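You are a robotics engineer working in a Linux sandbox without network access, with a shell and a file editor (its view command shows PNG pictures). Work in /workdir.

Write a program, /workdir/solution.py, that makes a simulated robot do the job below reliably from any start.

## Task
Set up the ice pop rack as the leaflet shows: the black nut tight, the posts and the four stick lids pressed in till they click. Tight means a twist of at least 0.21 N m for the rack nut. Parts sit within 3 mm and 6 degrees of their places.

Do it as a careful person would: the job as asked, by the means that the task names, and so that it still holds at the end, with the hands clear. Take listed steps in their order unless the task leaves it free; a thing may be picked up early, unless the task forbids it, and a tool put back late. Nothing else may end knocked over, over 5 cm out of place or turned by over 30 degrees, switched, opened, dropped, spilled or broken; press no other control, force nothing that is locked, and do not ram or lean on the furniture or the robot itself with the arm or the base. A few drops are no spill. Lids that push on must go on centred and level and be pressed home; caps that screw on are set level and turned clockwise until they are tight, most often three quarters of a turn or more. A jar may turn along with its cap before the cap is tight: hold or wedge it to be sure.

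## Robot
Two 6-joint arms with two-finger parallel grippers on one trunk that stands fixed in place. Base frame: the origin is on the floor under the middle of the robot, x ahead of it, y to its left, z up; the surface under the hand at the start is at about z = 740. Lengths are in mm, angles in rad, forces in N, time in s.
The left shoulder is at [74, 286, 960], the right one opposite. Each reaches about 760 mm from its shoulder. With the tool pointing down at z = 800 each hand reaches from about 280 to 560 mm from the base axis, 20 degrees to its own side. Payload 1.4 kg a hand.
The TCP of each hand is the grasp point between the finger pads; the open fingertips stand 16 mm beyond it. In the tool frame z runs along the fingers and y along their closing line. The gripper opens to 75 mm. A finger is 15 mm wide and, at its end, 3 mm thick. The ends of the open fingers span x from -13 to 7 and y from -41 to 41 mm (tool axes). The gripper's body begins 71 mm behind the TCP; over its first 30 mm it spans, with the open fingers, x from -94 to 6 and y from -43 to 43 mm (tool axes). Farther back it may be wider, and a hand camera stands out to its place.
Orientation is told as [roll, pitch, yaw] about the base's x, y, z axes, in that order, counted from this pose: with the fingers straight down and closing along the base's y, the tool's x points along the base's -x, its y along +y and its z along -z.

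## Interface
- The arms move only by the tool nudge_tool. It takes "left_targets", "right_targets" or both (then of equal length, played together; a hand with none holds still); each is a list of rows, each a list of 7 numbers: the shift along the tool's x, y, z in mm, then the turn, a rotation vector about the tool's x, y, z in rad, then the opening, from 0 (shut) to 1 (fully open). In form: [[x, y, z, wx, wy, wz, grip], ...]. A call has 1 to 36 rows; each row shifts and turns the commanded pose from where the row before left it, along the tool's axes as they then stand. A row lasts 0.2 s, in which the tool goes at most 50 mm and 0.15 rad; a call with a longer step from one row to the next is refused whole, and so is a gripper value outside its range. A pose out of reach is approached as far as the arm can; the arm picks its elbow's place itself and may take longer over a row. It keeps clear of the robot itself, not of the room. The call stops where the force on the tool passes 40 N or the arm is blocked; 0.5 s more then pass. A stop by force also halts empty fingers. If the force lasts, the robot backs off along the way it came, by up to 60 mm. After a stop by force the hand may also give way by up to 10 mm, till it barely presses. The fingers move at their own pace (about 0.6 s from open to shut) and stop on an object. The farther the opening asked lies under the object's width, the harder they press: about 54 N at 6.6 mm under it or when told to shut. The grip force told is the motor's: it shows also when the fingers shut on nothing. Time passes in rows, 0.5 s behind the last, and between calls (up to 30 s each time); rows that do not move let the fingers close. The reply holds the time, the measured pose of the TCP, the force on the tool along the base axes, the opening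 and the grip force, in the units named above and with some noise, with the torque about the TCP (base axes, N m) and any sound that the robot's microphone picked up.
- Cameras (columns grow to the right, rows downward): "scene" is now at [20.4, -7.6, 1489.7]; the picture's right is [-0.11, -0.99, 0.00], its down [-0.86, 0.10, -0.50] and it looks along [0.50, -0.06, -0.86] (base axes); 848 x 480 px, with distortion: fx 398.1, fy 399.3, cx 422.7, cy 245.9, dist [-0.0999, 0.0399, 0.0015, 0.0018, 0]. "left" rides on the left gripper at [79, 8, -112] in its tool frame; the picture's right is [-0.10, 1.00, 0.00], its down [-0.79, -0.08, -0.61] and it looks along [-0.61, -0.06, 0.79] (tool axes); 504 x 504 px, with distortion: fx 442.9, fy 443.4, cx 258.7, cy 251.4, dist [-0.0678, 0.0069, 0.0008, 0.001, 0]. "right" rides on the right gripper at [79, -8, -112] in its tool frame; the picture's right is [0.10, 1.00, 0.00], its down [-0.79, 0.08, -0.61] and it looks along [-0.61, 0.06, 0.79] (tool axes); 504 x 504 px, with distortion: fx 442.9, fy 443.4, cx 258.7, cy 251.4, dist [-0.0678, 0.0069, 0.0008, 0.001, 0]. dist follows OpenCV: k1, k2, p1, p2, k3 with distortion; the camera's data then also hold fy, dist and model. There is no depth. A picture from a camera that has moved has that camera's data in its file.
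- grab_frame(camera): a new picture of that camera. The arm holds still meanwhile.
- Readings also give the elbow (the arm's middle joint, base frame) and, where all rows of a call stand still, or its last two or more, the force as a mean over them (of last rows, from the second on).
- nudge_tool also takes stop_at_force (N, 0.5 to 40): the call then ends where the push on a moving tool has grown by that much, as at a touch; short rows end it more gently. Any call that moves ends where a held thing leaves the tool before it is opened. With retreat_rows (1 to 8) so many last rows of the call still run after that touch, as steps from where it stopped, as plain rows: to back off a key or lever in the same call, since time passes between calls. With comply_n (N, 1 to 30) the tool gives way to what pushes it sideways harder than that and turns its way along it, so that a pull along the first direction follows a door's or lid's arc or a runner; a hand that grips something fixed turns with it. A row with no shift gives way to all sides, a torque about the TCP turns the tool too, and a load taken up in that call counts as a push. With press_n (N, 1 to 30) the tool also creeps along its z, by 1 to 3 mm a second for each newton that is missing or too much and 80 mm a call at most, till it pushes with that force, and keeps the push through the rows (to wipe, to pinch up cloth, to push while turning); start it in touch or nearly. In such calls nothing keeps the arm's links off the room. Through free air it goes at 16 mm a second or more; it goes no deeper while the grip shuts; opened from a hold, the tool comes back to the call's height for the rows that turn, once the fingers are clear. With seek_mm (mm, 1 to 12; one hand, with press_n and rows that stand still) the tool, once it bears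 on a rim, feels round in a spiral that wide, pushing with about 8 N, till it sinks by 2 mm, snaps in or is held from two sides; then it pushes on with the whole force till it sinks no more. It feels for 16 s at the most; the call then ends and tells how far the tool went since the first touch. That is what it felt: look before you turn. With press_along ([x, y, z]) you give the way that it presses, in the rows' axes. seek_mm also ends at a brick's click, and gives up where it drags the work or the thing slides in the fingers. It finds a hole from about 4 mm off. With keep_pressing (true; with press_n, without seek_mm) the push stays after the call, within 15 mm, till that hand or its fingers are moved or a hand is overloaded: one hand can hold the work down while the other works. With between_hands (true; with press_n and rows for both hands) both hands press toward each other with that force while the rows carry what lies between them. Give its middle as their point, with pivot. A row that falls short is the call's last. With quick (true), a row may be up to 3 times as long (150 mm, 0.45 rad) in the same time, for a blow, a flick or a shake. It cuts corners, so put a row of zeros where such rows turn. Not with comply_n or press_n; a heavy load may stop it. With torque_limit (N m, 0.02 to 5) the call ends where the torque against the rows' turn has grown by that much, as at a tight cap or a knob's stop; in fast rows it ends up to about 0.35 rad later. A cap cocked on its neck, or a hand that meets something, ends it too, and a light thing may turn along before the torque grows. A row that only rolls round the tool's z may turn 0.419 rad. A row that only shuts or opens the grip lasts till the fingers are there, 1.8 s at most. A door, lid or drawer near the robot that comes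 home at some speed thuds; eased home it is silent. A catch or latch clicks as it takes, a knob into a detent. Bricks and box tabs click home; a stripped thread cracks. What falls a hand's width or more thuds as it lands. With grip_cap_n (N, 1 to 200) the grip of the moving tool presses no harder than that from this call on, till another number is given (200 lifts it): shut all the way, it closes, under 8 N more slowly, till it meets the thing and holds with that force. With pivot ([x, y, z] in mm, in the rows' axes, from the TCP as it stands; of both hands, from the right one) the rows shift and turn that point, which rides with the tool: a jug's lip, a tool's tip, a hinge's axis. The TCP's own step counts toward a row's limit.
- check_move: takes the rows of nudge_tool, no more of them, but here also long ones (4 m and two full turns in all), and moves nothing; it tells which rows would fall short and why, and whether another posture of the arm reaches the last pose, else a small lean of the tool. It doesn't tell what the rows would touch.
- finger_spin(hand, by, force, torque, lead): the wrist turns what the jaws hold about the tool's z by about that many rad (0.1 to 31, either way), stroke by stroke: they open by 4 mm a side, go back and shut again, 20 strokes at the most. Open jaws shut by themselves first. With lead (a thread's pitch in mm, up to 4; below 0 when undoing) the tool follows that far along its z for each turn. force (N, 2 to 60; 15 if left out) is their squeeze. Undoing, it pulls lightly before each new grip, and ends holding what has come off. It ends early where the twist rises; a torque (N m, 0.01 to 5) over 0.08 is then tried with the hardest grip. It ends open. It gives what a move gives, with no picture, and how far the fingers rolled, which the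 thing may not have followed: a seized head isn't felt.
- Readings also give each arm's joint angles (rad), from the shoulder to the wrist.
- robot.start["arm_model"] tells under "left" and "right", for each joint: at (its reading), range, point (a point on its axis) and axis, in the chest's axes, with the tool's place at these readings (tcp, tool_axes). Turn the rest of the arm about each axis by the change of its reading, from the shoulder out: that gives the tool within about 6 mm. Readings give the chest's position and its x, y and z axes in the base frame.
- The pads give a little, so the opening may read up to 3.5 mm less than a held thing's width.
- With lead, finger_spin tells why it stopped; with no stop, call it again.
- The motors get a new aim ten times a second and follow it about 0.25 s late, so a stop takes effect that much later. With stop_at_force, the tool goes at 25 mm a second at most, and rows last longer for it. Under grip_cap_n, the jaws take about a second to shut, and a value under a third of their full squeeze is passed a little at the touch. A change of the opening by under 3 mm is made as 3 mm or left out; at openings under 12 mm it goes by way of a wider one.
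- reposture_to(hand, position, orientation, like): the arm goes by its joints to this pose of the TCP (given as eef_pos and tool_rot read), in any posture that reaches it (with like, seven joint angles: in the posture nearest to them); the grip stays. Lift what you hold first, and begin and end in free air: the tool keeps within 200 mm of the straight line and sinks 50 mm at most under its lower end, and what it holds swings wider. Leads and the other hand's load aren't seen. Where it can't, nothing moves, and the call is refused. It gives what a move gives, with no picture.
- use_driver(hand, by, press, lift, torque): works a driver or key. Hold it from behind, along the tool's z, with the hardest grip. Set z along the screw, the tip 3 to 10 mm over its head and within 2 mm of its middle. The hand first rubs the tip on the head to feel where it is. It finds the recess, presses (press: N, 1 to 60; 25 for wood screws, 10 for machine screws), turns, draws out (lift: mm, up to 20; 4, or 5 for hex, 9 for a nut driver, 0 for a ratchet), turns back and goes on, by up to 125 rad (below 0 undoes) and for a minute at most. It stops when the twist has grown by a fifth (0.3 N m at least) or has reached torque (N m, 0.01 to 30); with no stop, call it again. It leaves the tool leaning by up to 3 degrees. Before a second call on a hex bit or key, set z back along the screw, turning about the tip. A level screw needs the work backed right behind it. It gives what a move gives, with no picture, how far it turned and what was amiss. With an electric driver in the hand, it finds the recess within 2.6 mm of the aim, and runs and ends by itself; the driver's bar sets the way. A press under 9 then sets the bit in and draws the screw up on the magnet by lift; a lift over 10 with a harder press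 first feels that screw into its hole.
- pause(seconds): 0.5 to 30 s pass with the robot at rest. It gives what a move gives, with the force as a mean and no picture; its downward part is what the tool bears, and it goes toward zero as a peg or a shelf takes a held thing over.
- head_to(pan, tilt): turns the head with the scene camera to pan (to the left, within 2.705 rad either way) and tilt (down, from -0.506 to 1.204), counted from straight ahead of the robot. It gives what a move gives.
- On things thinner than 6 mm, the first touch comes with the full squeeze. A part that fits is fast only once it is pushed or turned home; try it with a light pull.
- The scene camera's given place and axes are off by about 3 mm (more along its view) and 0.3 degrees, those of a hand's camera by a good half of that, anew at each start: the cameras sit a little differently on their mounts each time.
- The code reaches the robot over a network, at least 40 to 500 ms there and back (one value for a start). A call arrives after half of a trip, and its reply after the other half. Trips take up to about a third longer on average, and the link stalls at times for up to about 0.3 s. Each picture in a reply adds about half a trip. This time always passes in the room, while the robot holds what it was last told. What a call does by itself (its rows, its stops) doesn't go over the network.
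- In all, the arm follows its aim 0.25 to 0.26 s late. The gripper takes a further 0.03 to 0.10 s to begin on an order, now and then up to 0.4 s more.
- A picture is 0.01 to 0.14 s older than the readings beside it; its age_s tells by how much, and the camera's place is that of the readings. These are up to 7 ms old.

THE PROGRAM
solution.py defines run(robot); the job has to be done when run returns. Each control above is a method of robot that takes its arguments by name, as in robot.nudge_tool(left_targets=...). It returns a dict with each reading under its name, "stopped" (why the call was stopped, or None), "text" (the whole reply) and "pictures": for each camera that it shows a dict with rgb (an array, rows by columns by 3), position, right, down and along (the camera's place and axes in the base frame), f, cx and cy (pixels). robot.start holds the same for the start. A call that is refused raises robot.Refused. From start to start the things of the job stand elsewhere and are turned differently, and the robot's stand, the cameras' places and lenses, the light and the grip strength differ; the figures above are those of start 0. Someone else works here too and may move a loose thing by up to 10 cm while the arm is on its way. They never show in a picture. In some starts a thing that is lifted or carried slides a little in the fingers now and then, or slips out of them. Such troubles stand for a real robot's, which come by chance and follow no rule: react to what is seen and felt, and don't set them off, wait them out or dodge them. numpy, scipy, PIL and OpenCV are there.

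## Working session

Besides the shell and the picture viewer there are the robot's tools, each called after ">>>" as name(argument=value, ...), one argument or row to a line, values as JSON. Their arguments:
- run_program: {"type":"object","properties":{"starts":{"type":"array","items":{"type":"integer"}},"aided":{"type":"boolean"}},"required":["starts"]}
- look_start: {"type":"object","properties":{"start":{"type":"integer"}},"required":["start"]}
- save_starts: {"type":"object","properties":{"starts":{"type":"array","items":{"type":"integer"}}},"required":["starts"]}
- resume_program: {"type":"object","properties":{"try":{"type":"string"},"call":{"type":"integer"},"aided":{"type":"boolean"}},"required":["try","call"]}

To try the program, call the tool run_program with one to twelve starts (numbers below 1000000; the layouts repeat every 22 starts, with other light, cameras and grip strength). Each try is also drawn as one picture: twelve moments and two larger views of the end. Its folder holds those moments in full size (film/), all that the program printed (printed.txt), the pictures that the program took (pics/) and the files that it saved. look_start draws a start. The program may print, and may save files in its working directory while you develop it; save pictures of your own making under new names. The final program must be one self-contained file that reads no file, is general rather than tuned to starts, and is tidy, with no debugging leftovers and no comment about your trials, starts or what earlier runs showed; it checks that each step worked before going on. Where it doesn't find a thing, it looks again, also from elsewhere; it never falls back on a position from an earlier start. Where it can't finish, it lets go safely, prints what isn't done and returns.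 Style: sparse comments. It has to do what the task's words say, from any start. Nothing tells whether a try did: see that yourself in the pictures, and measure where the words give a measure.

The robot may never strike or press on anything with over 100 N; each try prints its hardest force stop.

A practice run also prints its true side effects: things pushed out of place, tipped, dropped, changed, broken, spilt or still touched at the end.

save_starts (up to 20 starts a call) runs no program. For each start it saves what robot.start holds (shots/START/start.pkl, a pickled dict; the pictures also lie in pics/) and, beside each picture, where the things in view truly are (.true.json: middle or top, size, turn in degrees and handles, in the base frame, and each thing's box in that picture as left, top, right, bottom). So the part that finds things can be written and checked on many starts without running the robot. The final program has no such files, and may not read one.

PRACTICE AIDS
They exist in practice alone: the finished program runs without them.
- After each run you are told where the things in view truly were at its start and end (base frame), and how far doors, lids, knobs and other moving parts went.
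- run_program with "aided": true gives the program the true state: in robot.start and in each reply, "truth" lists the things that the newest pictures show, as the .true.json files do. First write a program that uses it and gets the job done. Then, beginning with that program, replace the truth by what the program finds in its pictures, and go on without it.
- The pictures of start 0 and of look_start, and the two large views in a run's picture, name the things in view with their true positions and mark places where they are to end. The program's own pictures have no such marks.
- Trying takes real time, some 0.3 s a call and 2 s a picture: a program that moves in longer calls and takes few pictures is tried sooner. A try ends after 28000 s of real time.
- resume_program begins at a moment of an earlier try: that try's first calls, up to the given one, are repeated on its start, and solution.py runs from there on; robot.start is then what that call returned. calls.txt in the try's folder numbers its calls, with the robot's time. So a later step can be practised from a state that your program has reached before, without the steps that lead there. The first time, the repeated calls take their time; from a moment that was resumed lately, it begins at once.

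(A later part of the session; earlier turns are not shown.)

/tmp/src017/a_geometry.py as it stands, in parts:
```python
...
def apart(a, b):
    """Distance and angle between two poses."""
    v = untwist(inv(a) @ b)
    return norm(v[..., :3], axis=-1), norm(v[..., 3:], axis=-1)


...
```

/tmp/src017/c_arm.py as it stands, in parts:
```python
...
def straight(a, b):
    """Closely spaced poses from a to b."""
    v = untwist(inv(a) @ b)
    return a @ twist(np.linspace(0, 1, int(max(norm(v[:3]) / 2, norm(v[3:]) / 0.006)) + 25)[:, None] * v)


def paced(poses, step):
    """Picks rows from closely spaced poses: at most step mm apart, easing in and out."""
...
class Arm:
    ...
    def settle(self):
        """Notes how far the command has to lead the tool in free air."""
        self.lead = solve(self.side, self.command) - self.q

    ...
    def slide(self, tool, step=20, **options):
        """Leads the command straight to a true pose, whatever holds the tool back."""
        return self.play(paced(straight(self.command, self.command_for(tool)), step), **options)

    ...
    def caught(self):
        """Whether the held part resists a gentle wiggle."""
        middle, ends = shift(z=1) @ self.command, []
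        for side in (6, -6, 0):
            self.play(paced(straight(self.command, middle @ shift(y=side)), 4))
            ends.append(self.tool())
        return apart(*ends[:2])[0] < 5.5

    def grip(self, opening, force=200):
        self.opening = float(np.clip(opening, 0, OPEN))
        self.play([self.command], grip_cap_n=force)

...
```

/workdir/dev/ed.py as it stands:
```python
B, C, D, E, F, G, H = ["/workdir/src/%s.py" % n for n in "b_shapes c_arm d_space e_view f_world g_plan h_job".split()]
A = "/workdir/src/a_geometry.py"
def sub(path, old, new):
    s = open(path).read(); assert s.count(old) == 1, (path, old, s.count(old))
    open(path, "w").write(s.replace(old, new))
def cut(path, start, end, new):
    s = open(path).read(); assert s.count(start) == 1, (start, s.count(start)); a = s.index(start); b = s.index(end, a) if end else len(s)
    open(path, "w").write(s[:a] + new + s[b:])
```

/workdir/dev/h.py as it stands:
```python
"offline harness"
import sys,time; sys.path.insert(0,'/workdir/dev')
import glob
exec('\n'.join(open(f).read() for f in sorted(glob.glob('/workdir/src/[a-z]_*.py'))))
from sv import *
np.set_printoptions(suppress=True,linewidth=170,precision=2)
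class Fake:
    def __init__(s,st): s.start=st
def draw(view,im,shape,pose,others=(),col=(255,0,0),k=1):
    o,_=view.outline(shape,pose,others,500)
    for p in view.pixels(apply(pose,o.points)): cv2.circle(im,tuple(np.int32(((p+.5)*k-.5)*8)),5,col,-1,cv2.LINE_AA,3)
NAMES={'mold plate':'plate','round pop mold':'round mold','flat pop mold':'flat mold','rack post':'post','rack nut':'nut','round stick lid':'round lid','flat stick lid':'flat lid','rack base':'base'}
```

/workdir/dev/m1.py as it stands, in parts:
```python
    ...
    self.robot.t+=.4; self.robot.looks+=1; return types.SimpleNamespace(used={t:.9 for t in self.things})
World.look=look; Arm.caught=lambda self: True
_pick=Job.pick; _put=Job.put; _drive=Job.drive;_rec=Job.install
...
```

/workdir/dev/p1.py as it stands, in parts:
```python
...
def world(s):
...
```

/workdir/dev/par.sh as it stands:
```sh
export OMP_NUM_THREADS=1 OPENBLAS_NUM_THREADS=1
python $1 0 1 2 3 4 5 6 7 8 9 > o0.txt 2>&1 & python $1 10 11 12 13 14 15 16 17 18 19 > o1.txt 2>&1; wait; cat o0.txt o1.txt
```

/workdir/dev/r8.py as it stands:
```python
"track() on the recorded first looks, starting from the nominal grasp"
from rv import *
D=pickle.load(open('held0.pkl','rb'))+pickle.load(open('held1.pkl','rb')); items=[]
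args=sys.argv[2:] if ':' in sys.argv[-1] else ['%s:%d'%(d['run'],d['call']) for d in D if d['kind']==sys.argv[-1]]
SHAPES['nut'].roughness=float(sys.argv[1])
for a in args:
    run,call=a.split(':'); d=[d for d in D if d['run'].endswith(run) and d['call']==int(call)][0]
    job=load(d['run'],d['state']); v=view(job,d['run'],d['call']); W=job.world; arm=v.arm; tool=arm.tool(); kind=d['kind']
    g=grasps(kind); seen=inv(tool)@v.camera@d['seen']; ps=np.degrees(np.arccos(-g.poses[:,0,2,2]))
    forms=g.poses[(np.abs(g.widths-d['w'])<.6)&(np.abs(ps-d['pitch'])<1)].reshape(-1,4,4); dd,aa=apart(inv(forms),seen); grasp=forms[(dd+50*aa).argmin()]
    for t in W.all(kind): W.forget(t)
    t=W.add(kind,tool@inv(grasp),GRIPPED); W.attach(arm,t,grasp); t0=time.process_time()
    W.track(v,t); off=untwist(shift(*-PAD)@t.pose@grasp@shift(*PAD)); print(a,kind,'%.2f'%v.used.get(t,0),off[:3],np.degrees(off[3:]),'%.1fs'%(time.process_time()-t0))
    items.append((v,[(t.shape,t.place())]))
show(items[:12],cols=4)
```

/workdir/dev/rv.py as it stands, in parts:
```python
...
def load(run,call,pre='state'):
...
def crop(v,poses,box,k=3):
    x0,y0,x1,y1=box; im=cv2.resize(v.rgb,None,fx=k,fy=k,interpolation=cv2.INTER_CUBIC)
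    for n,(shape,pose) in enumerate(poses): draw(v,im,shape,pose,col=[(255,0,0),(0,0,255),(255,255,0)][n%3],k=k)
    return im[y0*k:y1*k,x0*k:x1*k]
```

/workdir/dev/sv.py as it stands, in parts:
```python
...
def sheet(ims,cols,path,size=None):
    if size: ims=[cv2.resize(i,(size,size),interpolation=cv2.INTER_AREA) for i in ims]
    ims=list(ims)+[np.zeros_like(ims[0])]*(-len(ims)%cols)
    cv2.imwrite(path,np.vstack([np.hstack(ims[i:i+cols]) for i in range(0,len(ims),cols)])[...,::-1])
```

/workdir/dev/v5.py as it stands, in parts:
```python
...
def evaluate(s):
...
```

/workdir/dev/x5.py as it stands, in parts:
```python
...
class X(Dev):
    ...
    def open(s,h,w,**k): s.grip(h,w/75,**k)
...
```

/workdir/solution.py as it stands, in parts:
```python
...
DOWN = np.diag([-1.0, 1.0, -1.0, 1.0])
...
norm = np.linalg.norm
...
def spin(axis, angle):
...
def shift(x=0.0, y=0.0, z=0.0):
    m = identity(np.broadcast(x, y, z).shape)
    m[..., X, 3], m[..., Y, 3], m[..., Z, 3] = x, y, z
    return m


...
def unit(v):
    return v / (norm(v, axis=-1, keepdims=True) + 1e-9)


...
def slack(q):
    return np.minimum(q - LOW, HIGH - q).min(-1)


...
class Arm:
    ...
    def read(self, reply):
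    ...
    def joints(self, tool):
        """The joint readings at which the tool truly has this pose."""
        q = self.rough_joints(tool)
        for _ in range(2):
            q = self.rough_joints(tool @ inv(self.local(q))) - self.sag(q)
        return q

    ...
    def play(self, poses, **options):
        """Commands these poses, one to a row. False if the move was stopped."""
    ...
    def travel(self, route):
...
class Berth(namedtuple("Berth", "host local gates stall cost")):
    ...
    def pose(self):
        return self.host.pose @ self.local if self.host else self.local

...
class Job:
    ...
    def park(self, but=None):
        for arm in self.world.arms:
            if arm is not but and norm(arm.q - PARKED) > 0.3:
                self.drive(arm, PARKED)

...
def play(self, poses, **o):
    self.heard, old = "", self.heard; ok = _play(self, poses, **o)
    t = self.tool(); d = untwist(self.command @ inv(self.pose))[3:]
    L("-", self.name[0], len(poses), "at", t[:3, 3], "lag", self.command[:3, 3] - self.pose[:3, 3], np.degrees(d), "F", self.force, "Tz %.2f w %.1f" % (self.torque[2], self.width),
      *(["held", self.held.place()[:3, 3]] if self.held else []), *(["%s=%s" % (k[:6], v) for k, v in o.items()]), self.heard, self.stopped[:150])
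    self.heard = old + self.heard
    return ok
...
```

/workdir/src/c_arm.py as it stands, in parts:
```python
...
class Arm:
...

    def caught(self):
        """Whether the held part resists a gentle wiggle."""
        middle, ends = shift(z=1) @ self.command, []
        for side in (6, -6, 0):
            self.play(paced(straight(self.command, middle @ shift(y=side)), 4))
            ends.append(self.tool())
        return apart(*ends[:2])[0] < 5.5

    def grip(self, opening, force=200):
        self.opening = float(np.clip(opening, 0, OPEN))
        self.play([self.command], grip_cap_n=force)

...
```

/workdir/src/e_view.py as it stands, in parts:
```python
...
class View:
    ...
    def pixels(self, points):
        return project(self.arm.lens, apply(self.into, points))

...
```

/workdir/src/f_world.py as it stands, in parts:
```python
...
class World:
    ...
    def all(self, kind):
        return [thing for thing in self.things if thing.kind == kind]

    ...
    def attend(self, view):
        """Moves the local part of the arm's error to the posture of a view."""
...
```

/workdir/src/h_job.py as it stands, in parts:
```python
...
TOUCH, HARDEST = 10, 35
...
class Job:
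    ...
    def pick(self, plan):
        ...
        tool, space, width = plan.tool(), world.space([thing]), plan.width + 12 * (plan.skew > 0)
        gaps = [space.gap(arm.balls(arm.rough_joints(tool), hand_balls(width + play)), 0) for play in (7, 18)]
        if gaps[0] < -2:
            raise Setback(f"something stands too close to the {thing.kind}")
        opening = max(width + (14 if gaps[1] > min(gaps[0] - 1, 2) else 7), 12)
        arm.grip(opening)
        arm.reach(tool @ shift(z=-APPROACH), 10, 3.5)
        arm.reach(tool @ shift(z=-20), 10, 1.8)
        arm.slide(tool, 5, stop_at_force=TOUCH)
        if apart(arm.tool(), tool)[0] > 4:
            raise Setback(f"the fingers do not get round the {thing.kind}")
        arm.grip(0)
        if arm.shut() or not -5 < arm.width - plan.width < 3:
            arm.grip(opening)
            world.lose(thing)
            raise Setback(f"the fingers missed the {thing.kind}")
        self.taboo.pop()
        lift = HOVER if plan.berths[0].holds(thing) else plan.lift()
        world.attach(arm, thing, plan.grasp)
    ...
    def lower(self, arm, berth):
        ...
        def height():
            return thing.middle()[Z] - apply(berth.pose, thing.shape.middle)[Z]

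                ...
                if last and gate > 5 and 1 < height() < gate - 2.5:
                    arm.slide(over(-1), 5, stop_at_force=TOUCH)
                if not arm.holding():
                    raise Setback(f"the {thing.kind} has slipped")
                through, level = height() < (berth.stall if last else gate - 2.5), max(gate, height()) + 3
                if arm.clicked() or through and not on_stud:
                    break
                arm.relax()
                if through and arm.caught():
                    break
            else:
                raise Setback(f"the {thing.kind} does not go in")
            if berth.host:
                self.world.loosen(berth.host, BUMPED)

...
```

```bash
cd /workdir/dev; cat > t7.py <<'EOF'
import re,glob,numpy as np
for f in sorted(glob.glob('/workdir/runs/017_start*/log.txt')):
    L=open(f).read().split('\n'); innut=False; rows=[]
    for l in L:
        if 'J.put nut' in l: innut=True
        if 'J.screw' in l: innut=False
        m=re.match(r'\s*(\d+) +\S+ +- . (\d+) at \[([^]]*)\].*held \[([^]]*)\](.*)',l)
        if innut and m: rows.append((int(m[1]),int(m[2]),np.array(m[3].split(),float),float(m[4].split()[2]),'stop_a' in m[5]))
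    out=[]
    for a,b,c in zip(rows,rows[1:],rows[2:]):
        if (a[1],b[1],c[1])==(4,5,4) and not (a[4] or b[4] or c[4]): out.append('%.1f@%.0f'%(np.linalg.norm(a[2]-b[2]),a[3]))
    print(f[-20:-8],out)
EOF
python t7.py; cat > x1.py <<'EOF'

def run(robot):
    import pickle
    job = Job(robot); rng = np.random.default_rng(1); out = []
    arm = job.world.arms[1]; job.park(arm)
    for name, tool in (("far", shift(600, -250, 930) @ spin(Y, -1.0) @ DOWN), ("mid", shift(420, -200, 930) @ spin(Y, -0.2) @ DOWN), ("side", shift(330, -600, 930) @ spin(Z, -0.8) @ spin(Y, -0.7) @ DOWN)):
        q = arm.joints(tool); print(name, slack(q))
        arm.travel([q]); robot.pause(seconds=1)
        for k in range(6):
            d = unit(rng.normal(size=3)) * rng.uniform(2.5, 6)
            for variant in "ABCD":
                for sign in (1, -1)[:1]:
                    arm.read(robot.pause(seconds=0.5)); p0, c0 = arm.pose[:3, 3], arm.command
                    d = -d; goal = shift(*d) @ c0
                    shares = dict(A=[1], B=[1, 1, 1], C=[.2, .55, .85, 1], D=[.3, .7, 1, 1])[variant]
                    arm.play([shift(*d * s) @ c0 for s in shares]); p1 = arm.pose[:3, 3]
                    arm.read(robot.pause(seconds=0.5)); p2 = arm.pose[:3, 3]
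                    out.append((name, variant, d.copy(), p0, p1, p2, arm.command[:3, 3]))
            arm.play([shift(*rng.normal(size=3) * 3) @ arm.command])
    pickle.dump(out, open("steps.pkl", "wb"))
EOF
cd ..; cat dev/build.sh; sh dev/build.sh dev/x1.py; tail -3 solution.py
```

```text
/017_start12 ['6.0@846', '4.1@841']
/017_start13 ['5.3@840']
/017_start14 ['9.2@846', '3.2@843']
/017_start15 ['8.3@844', '11.9@847', '9.9@845', '4.7@843']
/017_start16 ['5.5@844', '3.9@841']
/017_start17 ['5.5@844']
/017_start18 ['3.4@845']
/017_start19 ['5.6@840', '5.7@840', '6.5@845', '6.8@845', '5.7@842', '12.2@846', '7.2@846', '12.5@847', '5.0@840']
cd /workdir; cat src/[a-z]_*.py $@ > solution.py; python -c "import solution" ; wc -l solution.py; date
2319 solution.py
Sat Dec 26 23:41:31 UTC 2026
                    out.append((name, variant, d.copy(), p0, p1, p2, arm.command[:3, 3]))
            arm.play([shift(*rng.normal(size=3) * 3) @ arm.command])
    pickle.dump(out, open("steps.pkl", "wb"))
```

>>> run_program(
  starts=[18],
)

```text
start 18: the program ran to its end; ended at 335 s after 241 calls; force stops 0; side effects: none; picture: runs/018_start18/film.png
truly, at the start (base frame, mm): mold plate middle [538.0, -84.0, 756.0], turned -83.0 degrees; round pop mold middle [381.0, 348.0, 784.0], turned -121.0 degrees; flat pop mold middle [276.0, -68.0, 784.0], turned -136.0 degrees; flat pop mold middle [291.0, 98.0, 784.0], turned -143.0 degrees; rack post middle [345.0, 265.0, 793.0], turned -90.0 degrees; rack post middle [345.0, 215.0, 793.0], turned -90.0 degrees; rack nut middle [260.0, 196.0, 751.0], turned -24.0 degrees; round stick lid middle [632.0, -188.0, 762.0], turned -67.0 degrees; round stick lid middle [253.0, -440.0, 763.0], turned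 -127.0 degrees; flat stick lid middle [570.0, -315.0, 758.0], turned 2.0 degrees; flat stick lid middle [258.0, -263.0, 758.0], turned 35.0 degrees; rack base middle [420.0, -100.0, 793.0], turned -90.0 degrees; lid board middle [435.0, -373.0, 773.0], turned -91.0 degrees; mold board middle [425.0, 215.0, 755.0], turned -90.0 degrees; plate rest middle [538.0, -84.0, 747.0], turned -83.0 degrees
truly, at the end (base frame, mm): mold plate middle [538.0, -84.0, 756.0], turned -83.0 degrees; round pop mold middle [591.0, 309.0, 757.0], turned -74.0 degrees; round pop mold middle [381.0, 348.0, 784.0], turned -121.0 degrees; flat pop mold middle [276.0, -68.0, 784.0], turned -136.0 degrees; flat pop mold middle [291.0, 98.0, 784.0], turned -143.0 degrees; rack post middle [345.0, 265.0, 793.0], turned -90.0 degrees; rack post middle [345.0, 215.0, 793.0], turned -90.0 degrees; rack nut middle [260.0, 196.0, 751.0], turned -24.0 degrees; round stick lid middle [632.0, -188.0, 762.0], turned -67.0 degrees; round stick lid middle [253.0, -440.0, 763.0], turned -127.0 degrees; flat stick lid middle [570.0, -315.0, 758.0], turned 2.0 degrees; flat stick lid middle [258.0, -263.0, 758.0], turned 35.0 degrees; lid board middle [435.0, -373.0, 773.0], turned -91.0 degrees; mold board middle [425.0, 215.0, 755.0], turned -90.0 degrees
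far 1.1327228804505827
mid 0.5218761330991033
side 0.8641603007509326
```

```bash
cd /workdir; sh dev/build.sh >/dev/null; python - <<'EOF'
import pickle,numpy as np
np.set_printoptions(precision=1,suppress=True,linewidth=160)
D=pickle.load(open('runs/018_start18/steps.pkl','rb'))
for n in('far','mid','side'):
    for v in 'ABCD':
        R=[r for r in D if r[0]==n and r[1]==v]
        e1=np.array([r[4]-r[3]-r[2] for r in R]); e2=np.array([r[5]-r[3]-r[2] for r in R]); s=np.array([r[5]-r[4] for r in R]); g=[(r[5]-r[3])@r[2]/(r[2]@r[2]) for r in R]
        lag=np.array([r[6]-r[5] for r in R])
        print(n,v,'err at reply',np.sqrt((e1**2).mean(0)),'settled',np.sqrt((e2**2).mean(0)),'moves later',np.sqrt((s**2).mean(0)),'gain %.2f'%np.mean(g),'lag',lag.mean(0),lag.std(0))
EOF
```

```text
far A err at reply [0.5 0.5 1.8] settled [0.5 0.6 1.8] moves later [0.1 0.1 0.1] gain 0.85 lag [0.2 0.4 0.6] [0.6 0.7 1.5]
far B err at reply [0.8 0.8 1.9] settled [0.8 0.8 1.9] moves later [0.1 0.  0.1] gain 0.88 lag [0.  0.3 0.5] [0.8 0.3 0.7]
far C err at reply [1.1 0.8 1.5] settled [1.1 0.7 1.5] moves later [0.1 0.  0.1] gain 0.92 lag [0.5 0.6 0.7] [0.5 0.4 0.9]
far D err at reply [1.1 0.9 1.5] settled [1.1 0.9 1.4] moves later [0.1 0.  0.1] gain 0.85 lag [-0.1  0.2  0.1] [0.5 0.5 0.7]
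mid A err at reply [1.  0.3 0.5] settled [0.9 0.3 0.7] moves later [0.2 0.2 0.3] gain 0.91 lag [0.1 0.9 0.2] [1.1 0.5 0.9]
mid B err at reply [1.5 0.4 1. ] settled [1.5 0.4 1. ] moves later [0.1 0.  0. ] gain 0.90 lag [1.3 0.9 0.4] [0.4 0.4 0.7]
mid C err at reply [1.3 0.6 1.3] settled [1.4 0.6 1.3] moves later [0.1 0.  0.1] gain 0.97 lag [0.1 1.1 0.1] [0.3 0.6 0.9]
mid D err at reply [0.5 0.7 1.2] settled [0.5 0.8 1.2] moves later [0.1 0.1 0.1] gain 0.93 lag [0.5 1.3 0.5] [0.4 0.6 0.6]
side A err at reply [0.8 0.5 0.8] settled [0.8 0.6 0.8] moves later [0.  0.1 0.1] gain 1.06 lag [ 0.1  1.2 -0.3] [0.4 0.7 0.5]
side B err at reply [0.9 0.5 1. ] settled [0.9 0.6 0.9] moves later [0.1 0.1 0.1] gain 0.94 lag [ 0.9  0.9 -0.1] [0.4 0.4 0.7]
side C err at reply [1.  0.7 1. ] settled [1.  0.8 1.1] moves later [0.  0.1 0.1] gain 0.97 lag [ 0.1  1.5 -0.3] [0.3 0.6 0.6]
side D err at reply [0.6 0.8 0.6] settled [0.7 0.8 0.6] moves later [0.1 0.1 0.1] gain 0.96 lag [ 0.7  1.  -0. ] [0.3 1.  0.6]
```

```bash
cd /workdir/dev; cat > t8.py <<'EOF'
import re,glob,numpy as np
np.set_printoptions(precision=2,suppress=True,linewidth=160)
S=[]
for f in sorted(glob.glob('/workdir/runs/01[67]_start*/log.txt')):
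    seq=[]
    for l in open(f):
        m=re.match(r'\s*(\d+) +\S+ +- (.) (\d+) at \[([^]]*)\] lag \[([^]]*)\] \[[^]]*\] F \[([^]]*)\](.*)',l)
        if 'J.pick' in l: seq=[]; on=True
        elif 'J.' in l: on=False
        if m and locals().get('on'):
            if 'grip_c' in m[7]:
                if len(seq)>2: on=False
                continue
            if 'STOP' in m[7] or 'stopped' in m[7]: on=False; continue
            if seq and seq[-1][0]!=m[2]: seq=[]
            seq.append((m[2],int(m[3]),np.array(m[4].split(),float),np.array(m[5].split(),float),'stop_a' in m[7]))
            if len(seq)>1:
                a,b=seq[-2:]; cmd=b[2]+b[3]-a[2]-a[3]
                S.append((b[1],b[4],np.hypot(b[2][0]-74,abs(b[2][1])-286*(1 if (b[2][1]>0)==(b[0]=='l') else -1)),b[3],a[3],np.mean([s[3] for s in seq[:-1]],0),cmd,len(seq)))
for name,sel in (('1row',lambda r:r[0]==1),('2-4 rows',lambda r:1<r[0]<5 and not r[1]),('long',lambda r:r[0]>4 and not r[1]),('final',lambda r:r[1])):
  for rn,rs in (('near',lambda r:r[2]<480),('far',lambda r:r[2]>=480)):
    R=[r for r in S if sel(r) and rs(r)]
    if len(R)<5: continue
    y,p,mn,c=[np.array([r[k] for r in R]) for k in (3,4,5,6)]; u=c/(np.linalg.norm(c,axis=1,keepdims=True)+1e-6)
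    rms=lambda e:np.sqrt((e**2).sum(1).mean())
    A=np.stack([p.ravel(),mn.ravel(),u.ravel()],1); co=np.linalg.lstsq(A,y.ravel(),rcond=None)[0]
    print(name,rn,len(R),'lag %.2f last %.2f half %.2f mean %.2f fit %.2f'%(rms(y),rms(y-p),rms(y-p/2),rms(y-mn),rms(y-(A@co).reshape(-1,3))),co,'mean lag',y.mean(0),'p95 last %.1f zero %.1f'%(np.percentile(np.linalg.norm(y-p,axis=1),95),np.percentile(np.linalg.norm(y,axis=1),95)))
EOF
python t8.py
```

```text
1row near 204 lag 3.07 last 1.25 half 1.76 mean 1.28 fit 1.16 [0.54 0.41 0.  ] mean lag [ 0.02 -0.16  0.57] p95 last 2.2 zero 5.5
1row far 73 lag 3.11 last 1.74 half 2.00 mean 1.68 fit 1.59 [ 0.53  0.4  -0.17] mean lag [-0.35 -0.34  0.36] p95 last 3.4 zero 5.6
2-4 rows near 69 lag 4.09 last 1.31 half 2.28 mean 1.31 fit 1.30 [0.48 0.48 0.02] mean lag [-0.31  0.11  0.47] p95 last 2.1 zero 7.8
2-4 rows far 7 lag 3.85 last 2.08 half 2.02 mean 1.95 fit 1.46 [-0.45  1.4  -1.07] mean lag [1.4  1.24 0.8 ] p95 last 3.7 zero 6.0
long near 208 lag 3.08 last 1.64 half 1.95 mean 1.58 fit 1.47 [0.34 0.55 0.51] mean lag [ 0.16  0.02 -0.28] p95 last 2.6 zero 6.3
long far 55 lag 3.12 last 1.99 half 2.14 mean 1.79 fit 1.65 [-0.16  1.02  0.53] mean lag [ 0.05 -0.12 -0.54] p95 last 3.3 zero 6.7
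final near 203 lag 3.01 last 1.33 half 1.76 mean 1.18 fit 1.11 [0.22 0.73 0.35] mean lag [ 0.17 -0.04 -0.27] p95 last 2.3 zero 6.4
final far 55 lag 3.01 last 1.45 half 1.79 mean 1.39 fit 1.28 [0.4  0.51 0.31] mean lag [-0.03 -0.16 -0.56] p95 last 2.0 zero 5.5
```

```bash
cd /workdir/dev; cat > /tmp/e1.py <<'EOF'
from ed import *
cut(C, "    def caught(self):", "    def grip(", '''    def wiggle(self):
        """How far the tool follows a gentle wiggle of 12 mm."""
        middle, ends = shift(z=1) @ self.command, []
        for side in (6, -6, 0):
            self.play(paced(straight(self.command, middle @ shift(y=side)), 4))
            ends.append(self.tool())
        return apart(*ends[:2])[0]

''')
sub(H, '''                if through and arm.caught():
''', '''                if through and max(height(), 0) / 2 + arm.wiggle() < 8:
''')
sub(H, '''        arm.slide(tool, 5, stop_at_force=TOUCH)
        if apart(arm.tool(), tool)[0] > 4:
''', '''        if arm.slide(tool, 5, stop_at_force=TOUCH) and apart(arm.tool(), tool)[0] > 3:
            arm.settle()
            arm.slide(tool, 2, stop_at_force=TOUCH)
        if apart(arm.tool(), tool)[0] > 4:
''')
sub('/workdir/dev/m1.py', "Arm.caught=lambda self: True", "Arm.wiggle=lambda self: 0")
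EOF
PYTHONPATH=. python /tmp/e1.py; time sh par.sh v5.py | cut -c1-200
```

```text
0 42s med 1.3
1 46s med 1.9
2 43s med 1.5
3 45s med 1.8
4 46s med 4.2
5 44s med 1.9
6 43s med 1.6
7 39s med 1.6
8 40s med 3.7
9 39s med 2.3
10 43s med 2.0
11 42s med 2.1
12 44s med 1.5
13 43s med 1.0; EXTRA nut [ 154. -718.  755.]
14 40s med 1.9
15 45s med 2.5
16 43s med 2.3
17 41s med 1.5
18 44s med 1.7
19 39s med 1.9
real	7m7.245s
user	13m35.082s
sys	0m20.621s
```

```bash
cd /workdir/dev; (python r8.py 0.6 "round lid" > o0.txt; python r8.py 0.6 "flat lid" >> o0.txt) 2>&1 & (python r8.py 0.6 "round mold" > o1.txt; python r8.py 0.6 "flat mold" >> o1.txt; python r8.py 0.6 nut >> o1.txt) 2>&1; wait; cat o0.txt o1.txt | python -c "
import sys,re,collections
import numpy as np
st=collections.defaultdict(list)
for l in sys.stdin:
    m=re.match(r'(\S+) (.*) ([\d.]+) \[(.*)\] \[(.*)\]',l)
    t=np.array(m[4].split(),float); r=np.array(m[5].split(),float); st[m[2]].append(float(m[3]))
    if float(m[3])<.6 or np.abs(r).max()>5 or np.abs(t).max()>4: print(l.strip())
for k,v in st.items(): print(k,len(v),np.percentile(v,[0,10,50]))
"
```

```text
Traceback (most recent call last):
  File "/workdir/dev/r8.py", line 13, in <module>
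    W.track(v,t); off=untwist(shift(*-PAD)@t.pose@grasp@shift(*PAD)); print(a,kind,'%.2f'%v.used.get(t,0),off[:3],np.degrees(off[3:]),'%.1fs'%(time.process_time()-t0))
    ~~~~~~~^^^^^
  File "<string>", line 1426, in track
h.Setback: the round lid has turned in the hand
016_start8:670 flat lid 0.87 [ 0.9  -0.21 -2.57] [ 0.23 -7.35  0.45] 0.4s
016_start6:608 flat mold 0.86 [ 0.31  0.16 -1.03] [ 0.11 -5.46 -0.4 ] 0.4s
016_start6:610 flat mold 0.90 [ 0.37  0.11 -1.1 ] [ 0.3  -6.28 -0.34] 0.4s
016_start8:413 flat mold 0.78 [ 1.83 -0.15 -1.83] [-0.19 39.46  0.85] 0.9s
016_start8:417 flat mold 0.79 [ 1.92 -0.35 -1.91] [-0.8  39.45  0.13] 1.0s
016_start10:261 flat mold 0.59 [-0.06  0.61 -0.47] [ 0.05 -0.16 -0.15] 0.9s
016_start11:101 nut 0.79 [-2.5  -0.64  0.66] [ 0.94 -6.9   0.45] 0.5s
round lid 7 [0.81  0.828 0.86 ]
flat lid 103 [0.69  0.852 0.91 ]
round mold 29 [0.6   0.638 0.76 ]
flat mold 38 [0.59  0.677 0.815]
nut 18 [0.75  0.79  0.895]
```

```bash
cd /workdir/dev; sed -i 's/^    W.track(v,t); off/    try: W.track(v,t)\n    except Setback as e: print(a,kind,"0.00 [0 0 0] [0 0 0]",e)\n    off/' r8.py; python r8.py 0.6 "round lid" | grep -E " 0.[0-5]|turned" ; python r8.py 0.6 016_start8:413 016_start8:417 016_start10:261 016_start6:608; cp /tmp/m.png /tmp/m1.png; cat v2.py | head -40
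```

```text
016_start6:386 round lid 0.98 [-0.76  0.04 -0.37] [-0.13 -0.95  0.1 ] 0.3s
016_start6:388 round lid 0.98 [-1.21  0.11  0.39] [-0.79 -0.94  1.02] 0.3s
016_start6:667 round lid 0.81 [0.75 0.2  0.72] [-0.05 -0.61  0.26] 0.5s
016_start6:669 round lid 0.87 [0.66 0.23 0.98] [-0.07 -0.07  0.01] 0.6s
016_start6:672 round lid 0.85 [0.64 0.28 1.06] [-0.05 -0.07 -0.07] 0.6s
016_start6:692 round lid 0.86 [-0.43  0.34 -0.84] [ 0.03 -1.28  0.31] 0.5s
016_start6:699 round lid 0.84 [-0.35  0.26 -0.94] [-0.05 -1.31  0.22] 0.6s
016_start6:721 round lid 0.00 [0 0 0] [0 0 0] the round lid has turned in the hand
016_start6:721 round lid 0.00 [-3.39  0.   -9.29] [0. 0. 0.] 1.0s
016_start6:723 round lid 0.00 [0. 0. 0.] [0. 0. 0.] 0.3s
016_start6:726 round lid 0.00 [-0.  0. -0.] [0. 0. 0.] 0.3s
016_start6:745 round lid 0.86 [1.03 0.02 0.6 ] [-0.15  0.1  -0.27] 0.6s
016_start6:747 round lid 0.86 [ 1.16 -0.11  0.36] [0.03 0.14 0.12] 0.4s
016_start6:751 round lid 0.93 [ 1.18 -0.08  0.58] [-0.02  0.6  -0.06] 0.5s
016_start6:766 round lid 0.85 [ 1.41 -0.15 -0.19] [-0.17 -0.57 -0.01] 0.4s
016_start6:773 round lid 0.83 [ 1.27 -0.11  0.03] [ 0.12 -0.5  -0.02] 0.6s
016_start7:324 round lid 0.86 [ 0.92 -0.03  1.23] [-0.04 -1.47  0.2 ] 0.5s
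016_start7:326 round lid 0.83 [ 0.64 -0.04  1.89] [ 0.03 -0.81  0.15] 0.5s
016_start7:332 round lid 0.75 [ 0.47 -0.07  2.13] [-0.04 -0.26  0.06] 0.9s
016_start7:360 round lid 0.83 [-0.79 -0.64  1.77] [-0.03  0.36  0.44] 0.6s
016_start7:362 round lid 0.84 [-0.77 -0.64  1.78] [-0.17 -0.78  0.3 ] 0.6s
016_start7:381 round lid 0.82 [-0.39 -0.26  1.38] [ 0.09 -3.34 -0.18] 0.5s
016_start7:383 round lid 0.91 [ 3.7  -0.04 12.8 ] [  0.15 -23.69  -0.  ] 0.8s
016_start7:390 round lid 0.81 [-2.21 -0.19  6.49] [ -0.37 -25.7    0.04] 0.8s
016_start7:449 round lid 0.86 [-0.41 -0.43  1.3 ] [-0.   -2.12 -0.  ] 0.5s
016_start7:454 round lid 0.74 [-0.87 -0.54  2.72] [ 0.14 -0.57 -0.12] 0.6s
016_start7:456 round lid 0.86 [-0.84 -0.57  2.28] [ 0.11 -1.04  0.15] 0.6s
016_start7:481 round lid 0.84 [-0.55  0.14  0.32] [ 0.01 -1.57  0.18] 0.4s
016_start7:488 round lid 0.83 [-0.53  0.13  0.3 ] [-0.03 -1.48  0.36] 0.4s
016_start7:511 round lid 0.81 [-0.5  -0.22  0.49] [-0.12 -0.35  0.11] 0.7s
016_start7:513 round lid 0.86 [-0.66 -0.25  0.79] [-0.12 -0.32  0.04] 0.6s
016_start7:539 round lid 0.87 [ 1.14 -0.29  0.16] [-0.12  0.25 -0.18] 0.4s
016_start7:559 round lid 0.81 [1.12 0.14 1.03] [ 0.19 -0.36  0.09] 0.4s
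016_start7:565 round lid 0.79 [1.22 0.09 0.95] [ 0.09 -0.42  0.17] 0.6s
013_start2:321 round lid 0.88 [ 5.06 -0.19  4.4 ] [-0.68 -5.47  1.26] 0.5s
013_start2:323 round lid 0.90 [ 5.29 -0.39  4.08] [-0.5  -5.12 -0.51] 0.5s
013_start2:330 round lid 0.89 [ 5.44 -0.39  3.88] [-0.36 -5.08 -0.35] 0.4s
013_start2:345 round lid 0.82 [ 0.17 -0.45  0.02] [0.19 1.12 0.09] 0.5s
013_start2:352 round lid 0.81 [-0.05 -0.55  0.33] [0.16 1.41 0.26] 0.6s
013_start2:374 round lid 0.00 [-0.  0.  0.] [0. 0. 0.] 0.4s
013_start2:376 round lid 0.83 [-1.64  0.07  2.2 ] [-0.22  2.08 -0.43] 0.4s
013_start2:381 round lid 0.81 [-0.78 -0.21  0.73] [0.06 4.1  0.16] 0.4s
013_start2:397 round lid 0.83 [-0.9   0.09 -0.58] [ 0.37 -1.17  0.1 ] 0.5s
013_start2:404 round lid 0.79 [-0.95  0.09 -0.43] [ 0.39 -1.01  0.15] 0.5s
016_start8:121 round lid 0.84 [-2.21  0.34  0.46] [0.23 2.13 0.38] 0.5s
016_start8:123 round lid 0.90 [-2.5   0.34  1.24] [0.2  1.74 0.4 ] 0.5s
016_start8:125 round lid 0.00 [ 0.  0. -0.] [0. 0. 0.] 0.5s
016_start8:435 round lid 0.86 [-1.17  0.79  1.  ] [-0.09  1.86 -0.39] 0.4s
016_start8:437 round lid 0.87 [-1.06  0.87  0.84] [-0.03  2.12 -0.27] 0.4s
016_start8:444 round lid 0.84 [-0.79  0.9   0.68] [ 0.04  2.99 -0.39] 0.5s
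016_start8:467 round lid 0.87 [-2.29  1.26  4.74] [ 0.2  -0.3  -0.06] 0.5s
016_start8:469 round lid 0.82 [-0.88  0.76  1.54] [ 0.01 -0.48  0.41] 0.6s
016_start8:476 round lid 0.50 [-0.15  0.79  0.53] [-0.2   0.23  0.57] 0.8s
016_start8:537 round lid 0.83 [ 0.72  0.75 -0.5 ] [-0.5   1.02 -0.06] 0.3s
016_start9:366 round lid 0.00 [-0.  0. -0.] [0. 0. 0.] 0.4s
016_start9:381 round lid 0.00 [ 0.  0. -0.] [0. 0. 0.] 0.4s
016_start9:384 round lid 0.00 [ 0.  0. -0.] [0. 0. 0.] 0.4s
016_start9:388 round lid 0.00 [ 0.  0. -0.] [0. 0. 0.] 0.4s
016_start9:406 round lid 0.86 [ 1.74  0.75 -0.37] [0.26 0.38 0.14] 0.6s
016_start9:408 round lid 0.87 [ 1.78  0.82 -0.42] [0.28 0.34 0.06] 0.6s
016_start9:413 round lid 0.81 [ 1.98  0.71 -0.78] [-0.01 -0.7   0.12] 0.6s
016_start9:434 round lid 0.86 [1.89 0.61 2.66] [-0.15 -0.49  0.52] 0.9s
016_start9:436 round lid 0.88 [1.92 0.54 2.51] [-0.04 -0.39  0.46] 0.9s
016_start9:453 round lid 0.88 [-1.16  0.59 -0.17] [ 0.03  0.28 -0.06] 0.6s
016_start9:455 round lid 0.86 [-1.17  0.55 -0.33] [-0.    0.58 -0.23] 0.6s
016_start9:460 round lid 0.84 [-0.8   0.6  -0.68] [ 0.21 -0.9   0.24] 0.6s
016_start10:330 round lid 0.87 [-0.6   0.11  0.8 ] [0.19 3.61 0.46] 0.4s
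016_start10:332 round lid 0.86 [-0.5   0.12  0.86] [0.17 3.31 0.28] 0.4s
016_start10:337 round lid 0.83 [-0.47 -0.1   1.12] [0.44 3.62 1.  ] 0.4s
016_start10:356 round lid 0.84 [ 1.07 -0.16 -0.62] [ 0.1  -1.28  0.39] 0.4s
016_start10:362 round lid 0.83 [ 1.   -0.14 -0.46] [-0.09 -0.86  0.41] 0.4s
016_start10:384 round lid 0.87 [0.27 0.05 1.05] [ 0.06 -2.58 -0.02] 0.5s
016_start10:386 round lid 0.84 [0.42 0.02 0.92] [ 0.03 -1.74  0.04] 0.5s
016_start10:392 round lid 0.76 [0.46 0.02 0.78] [-0.01 -1.46  0.04] 0.8s
016_start10:421 round lid 0.84 [-1.24  0.08 -0.16] [-0.06  3.01 -0.12] 0.4s
016_start10:423 round lid 0.87 [-1.13  0.13 -0.54] [-0.06  2.4  -0.11] 0.4s
016_start10:430 round lid 0.86 [-1.15  0.1  -0.3 ] [0.06 2.76 0.14] 0.4s
016_start10:445 round lid 0.83 [-1.06 -0.04 -0.07] [-0.09 -1.14 -0.14] 0.4s
016_start10:451 round lid 0.80 [-1.04 -0.03 -0.04] [-0.07 -1.12 -0.01] 0.5s
013_start3:308 round lid 0.00 [0. 0. 0.] [ 0. -0.  0.] 0.5s
013_start3:310 round lid 0.00 [-0.  0. -0.] [0. 0. 0.] 0.4s
013_start3:317 round lid 0.00 [0. 0. 0.] [0. 0. 0.] 0.3s
013_start3:333 round lid 0.82 [-0.72  0.09  0.24] [-0.37 -1.28  0.04] 0.5s
013_start3:338 round lid 0.83 [-0.66  0.05  0.18] [-0.49 -1.27  0.04] 0.4s
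013_start3:363 round lid 0.00 [-0.  0. -0.] [0. 0. 0.] 0.1s
013_start3:365 round lid 0.00 [0 0 0] [0 0 0] the round lid has turned in the hand
013_start3:365 round lid 0.00 [0. 0. 0.] [0. 0. 0.] 0.7s
013_start3:381 round lid 0.00 [-0.  0.  0.] [0. 0. 0.] 0.3s
013_start3:383 round lid 0.00 [-0.  0. -0.] [0. 0. 0.] 0.4s
013_start3:388 round lid 0.00 [ 0.  0. -0.] [0. 0. 0.] 0.4s
013_start3:402 round lid 0.87 [ 0.28  0.35 -1.34] [-0.32 -1.02  0.41] 0.4s
013_start3:407 round lid 0.87 [ 0.33  0.3  -1.42] [-0.21 -1.02  0.46] 0.4s
016_start8:413 flat mold 0.78 [ 1.83 -0.15 -1.83] [-0.19 39.46  0.85] 0.8s
016_start8:417 flat mold 0.79 [ 1.92 -0.35 -1.91] [-0.8  39.45  0.13] 0.9s
016_start10:261 flat mold 0.59 [-0.06  0.61 -0.47] [ 0.05 -0.16 -0.15] 0.8s
016_start6:608 flat mold 0.86 [ 0.31  0.16 -1.03] [ 0.11 -5.46 -0.4 ] 0.4s
from h import *
def load(s):
    st,log=survey(s); w=World(Fake(st)); views=[]
    for l in log:
        a=w.arms[l['hand']=='right']; a.q=l['q']; a.width=l['width']; views.append(View(a,l['pic'])); views[-1].rgb=l['pic']['rgb']
    return w,views
def show(w,views,path='a.png',size=420):
    ims=[]
    for v in views:
        w.attend(v); im=v.rgb.copy()
        for t in w.things: draw(v,im,t.shape,t.pose,w.in_front(v,t.shape,t.pose,t),(255,0,0) if t in v.used else (0,0,0))
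        ims.append(im[:380])
    sheet(ims,4,path); cv2.imwrite(path,cv2.resize(cv2.imread(path),None,fx=size/504,fy=size/504,interpolation=cv2.INTER_AREA))
if __name__=='__main__':
    for k in TINTS: print(k,[round(np.degrees(lean(r))) for r in rests(k)])
    s=int(sys.argv[1]); w,views=load(s)
    for kind in ('base','mold board','lid board','plate'):
        t=time.time(); th=w.find_flat(kind,views); print(kind,th and (th.middle(),np.degrees(heading(th.pose)).round(1),sum(th in v.used for v in views)),round(time.time()-t,1))
    w.digest(views,w.things)
    for kind in list(TINTS)[1:]:
        t=time.time(); w.find_parts(kind,views); print(kind,[(th.middle(),np.degrees(lean(th.pose)).round(1),sum(th in v.used for v in views)) for th in w.all(kind)],round(time.time()-t,1))
    for t in truths(s): print(t['name'],t['centre'],t['yaw'],t['tilt'])
    show(w,views)
```

View /tmp/m1.png

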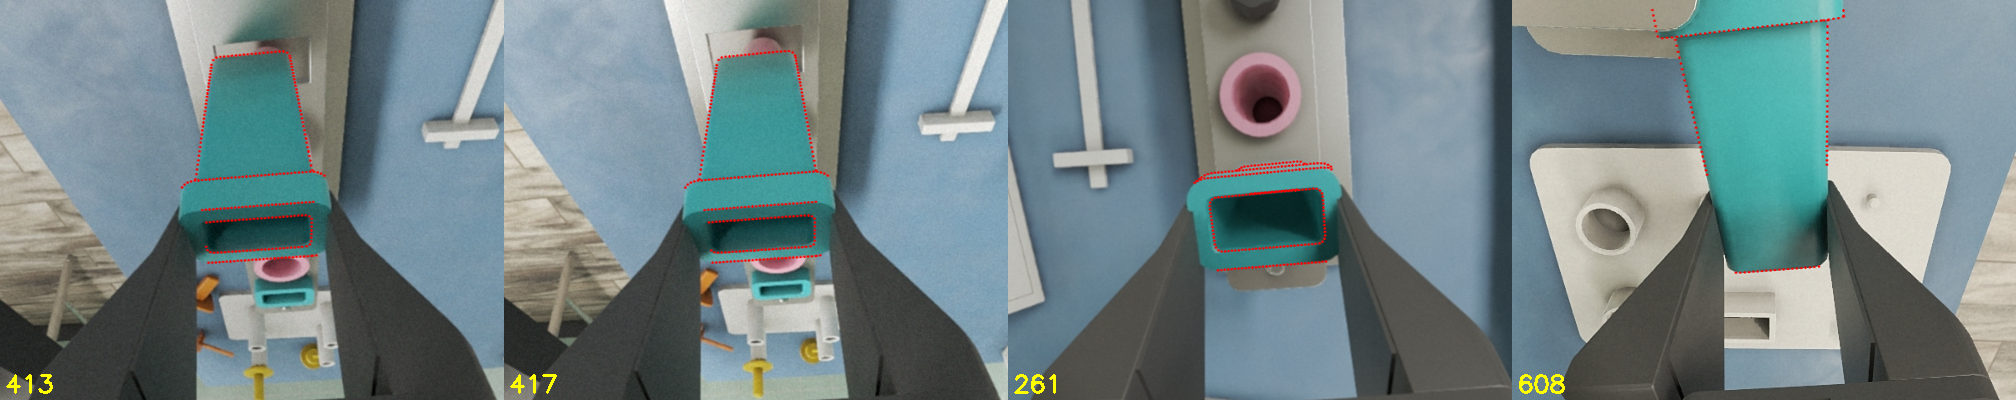

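```bash
cd /workdir/dev; python r8.py 0.6 016_start6:721 016_start6:723 016_start9:366 016_start9:381 016_start9:384 013_start3:308 013_start3:310 013_start3:363 013_start3:365 013_start3:383 016_start8:125 013_start2:374 > /dev/null; for s in 12 13 14 15 16 18 19; do awk '/J.put/{k=$4" "$5; sub(/\[.*/,"",k); p=$0; sub(/.*pitch/,"",p); sub(/ .*/,"",p); on=1} /J.pick|J.check|J.screw|J.install/{on=0} on&&/ look /{ if (index($0,k" 0.")==0) print FILENAME, $1, k, p }' ../runs/017_start$s/log.txt; done
```

```text
../runs/017_start13/log.txt 628 flat lid 110
../runs/017_start16/log.txt 414 round lid 60
../runs/017_start16/log.txt 420 round lid 60
../runs/017_start18/log.txt 385 round lid 60
../runs/017_start18/log.txt 391 round lid 60
../runs/017_start19/log.txt 442 round lid 60
../runs/017_start19/log.txt 447 round lid 60
../runs/017_start19/log.txt 602 flat lid 100
```

View /tmp/m.png

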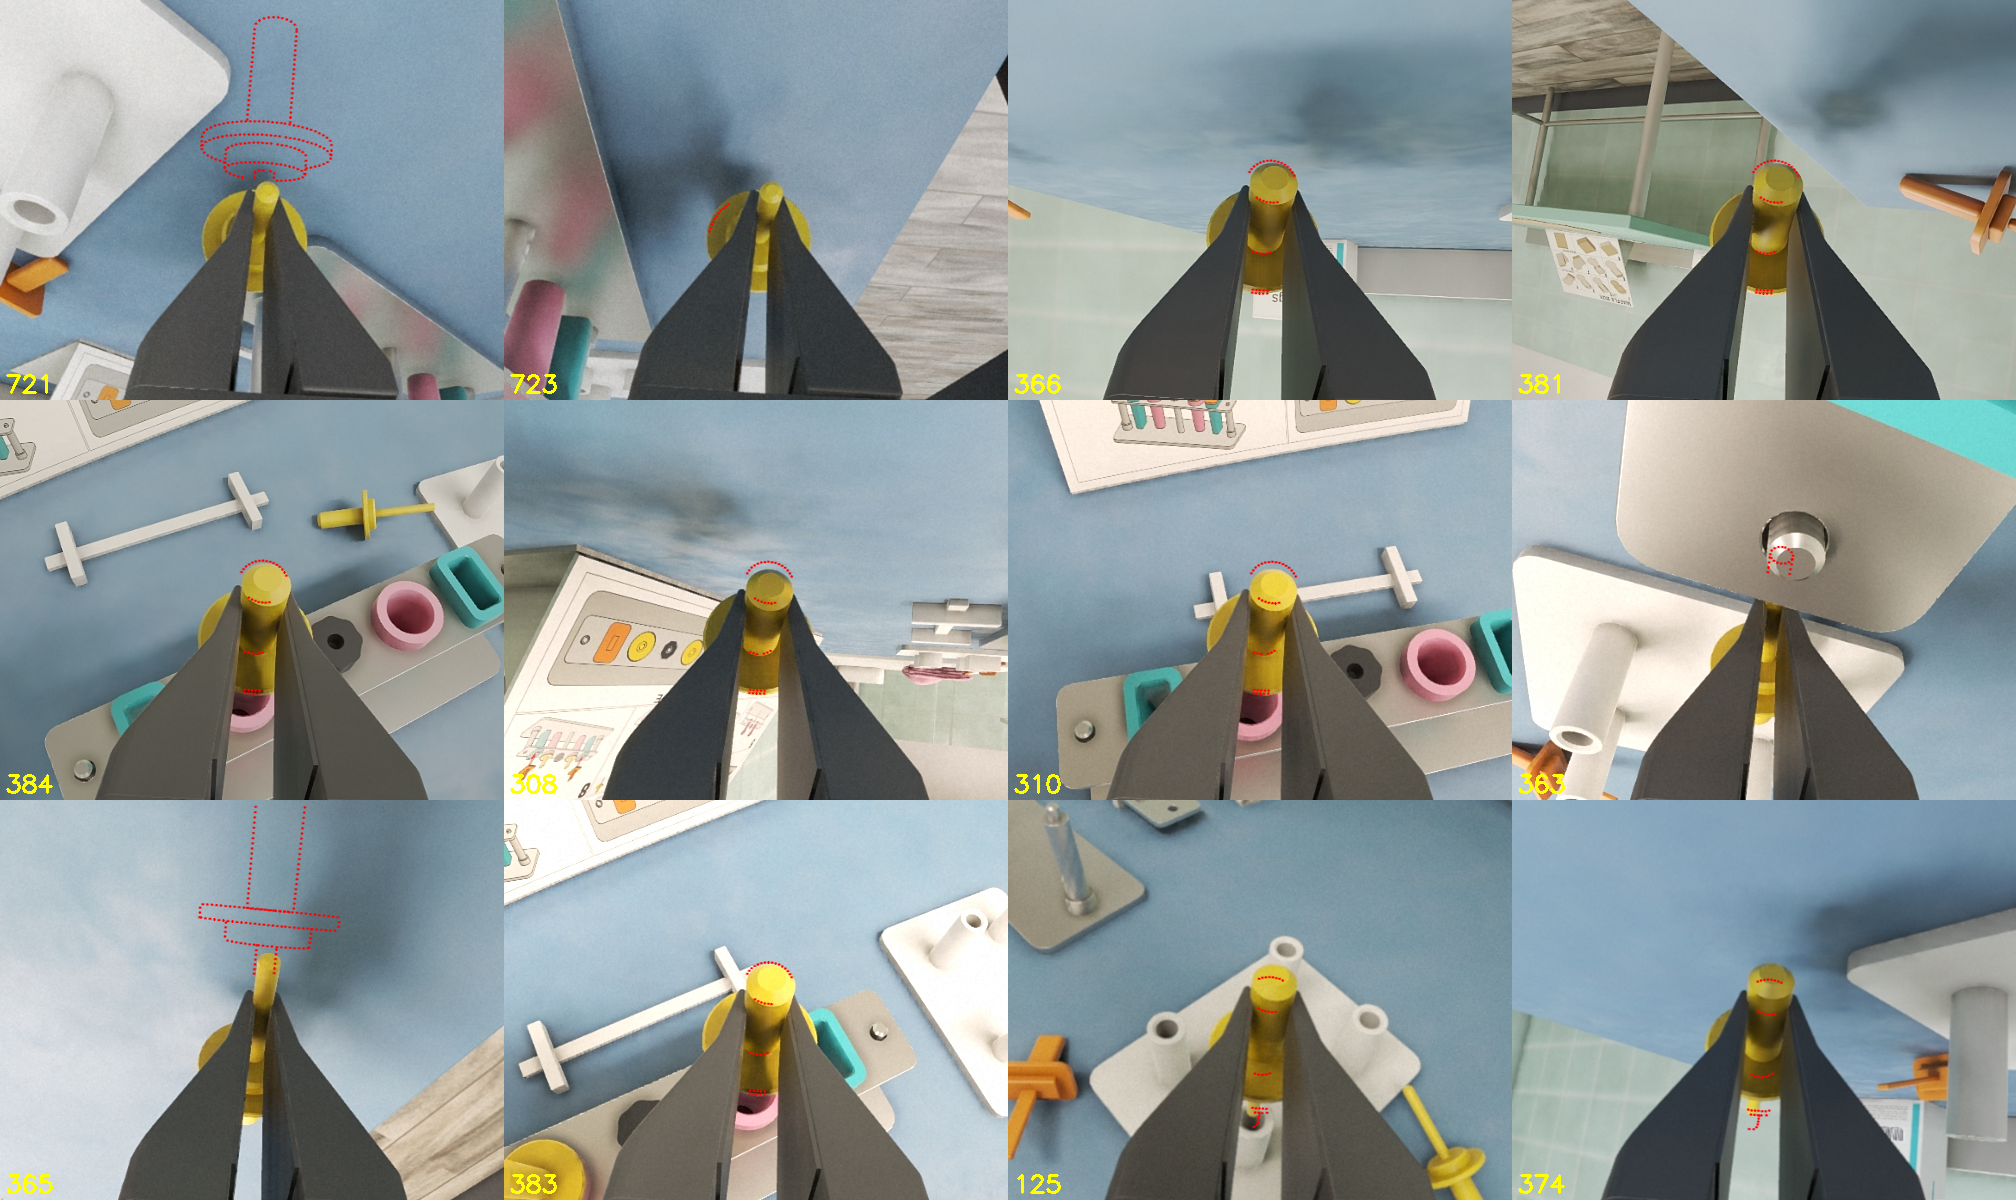

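```bash
cd /workdir/dev; cat > t9.py <<'EOF'
from v5 import *
from rv import crop
w,views,out=evaluate(13); print(out); ims=[]
t=min(w.all('nut'),key=lambda t:t.middle()[1])
for v in views:
    w.attend(v); uv=v.pixels(t.middle()).astype(int)
    if 10<uv[0]<494 and 10<uv[1]<370:
        print(v.used.get(t),v.camera[2,2]); x,y=np.clip(uv,[95,70],[405,430]); ims.append(crop(v,[(t.shape,t.pose)],(x-95,y-70,x+95,y+70),2))
sheet(ims,min(4,len(ims)),'/tmp/m.png')
EOF
python t9.py
```

```text
['44s med 1.0', 'EXTRA nut [ 154. -718.  755.]']Traceback (most recent call last):
  File "/workdir/dev/t9.py", line 9, in <module>
    sheet(ims,min(4,len(ims)),'/tmp/m.png')
    ~~~~~^^^^^^^^^^^^^^^^^^^^^^^^^^^^^^^^^^
  File "/workdir/dev/sv.py", line 13, in sheet
    ims=list(ims)+[np.zeros_like(ims[0])]*(-len(ims)%cols)
                                 ~~~^^^
IndexError: list index out of range
```

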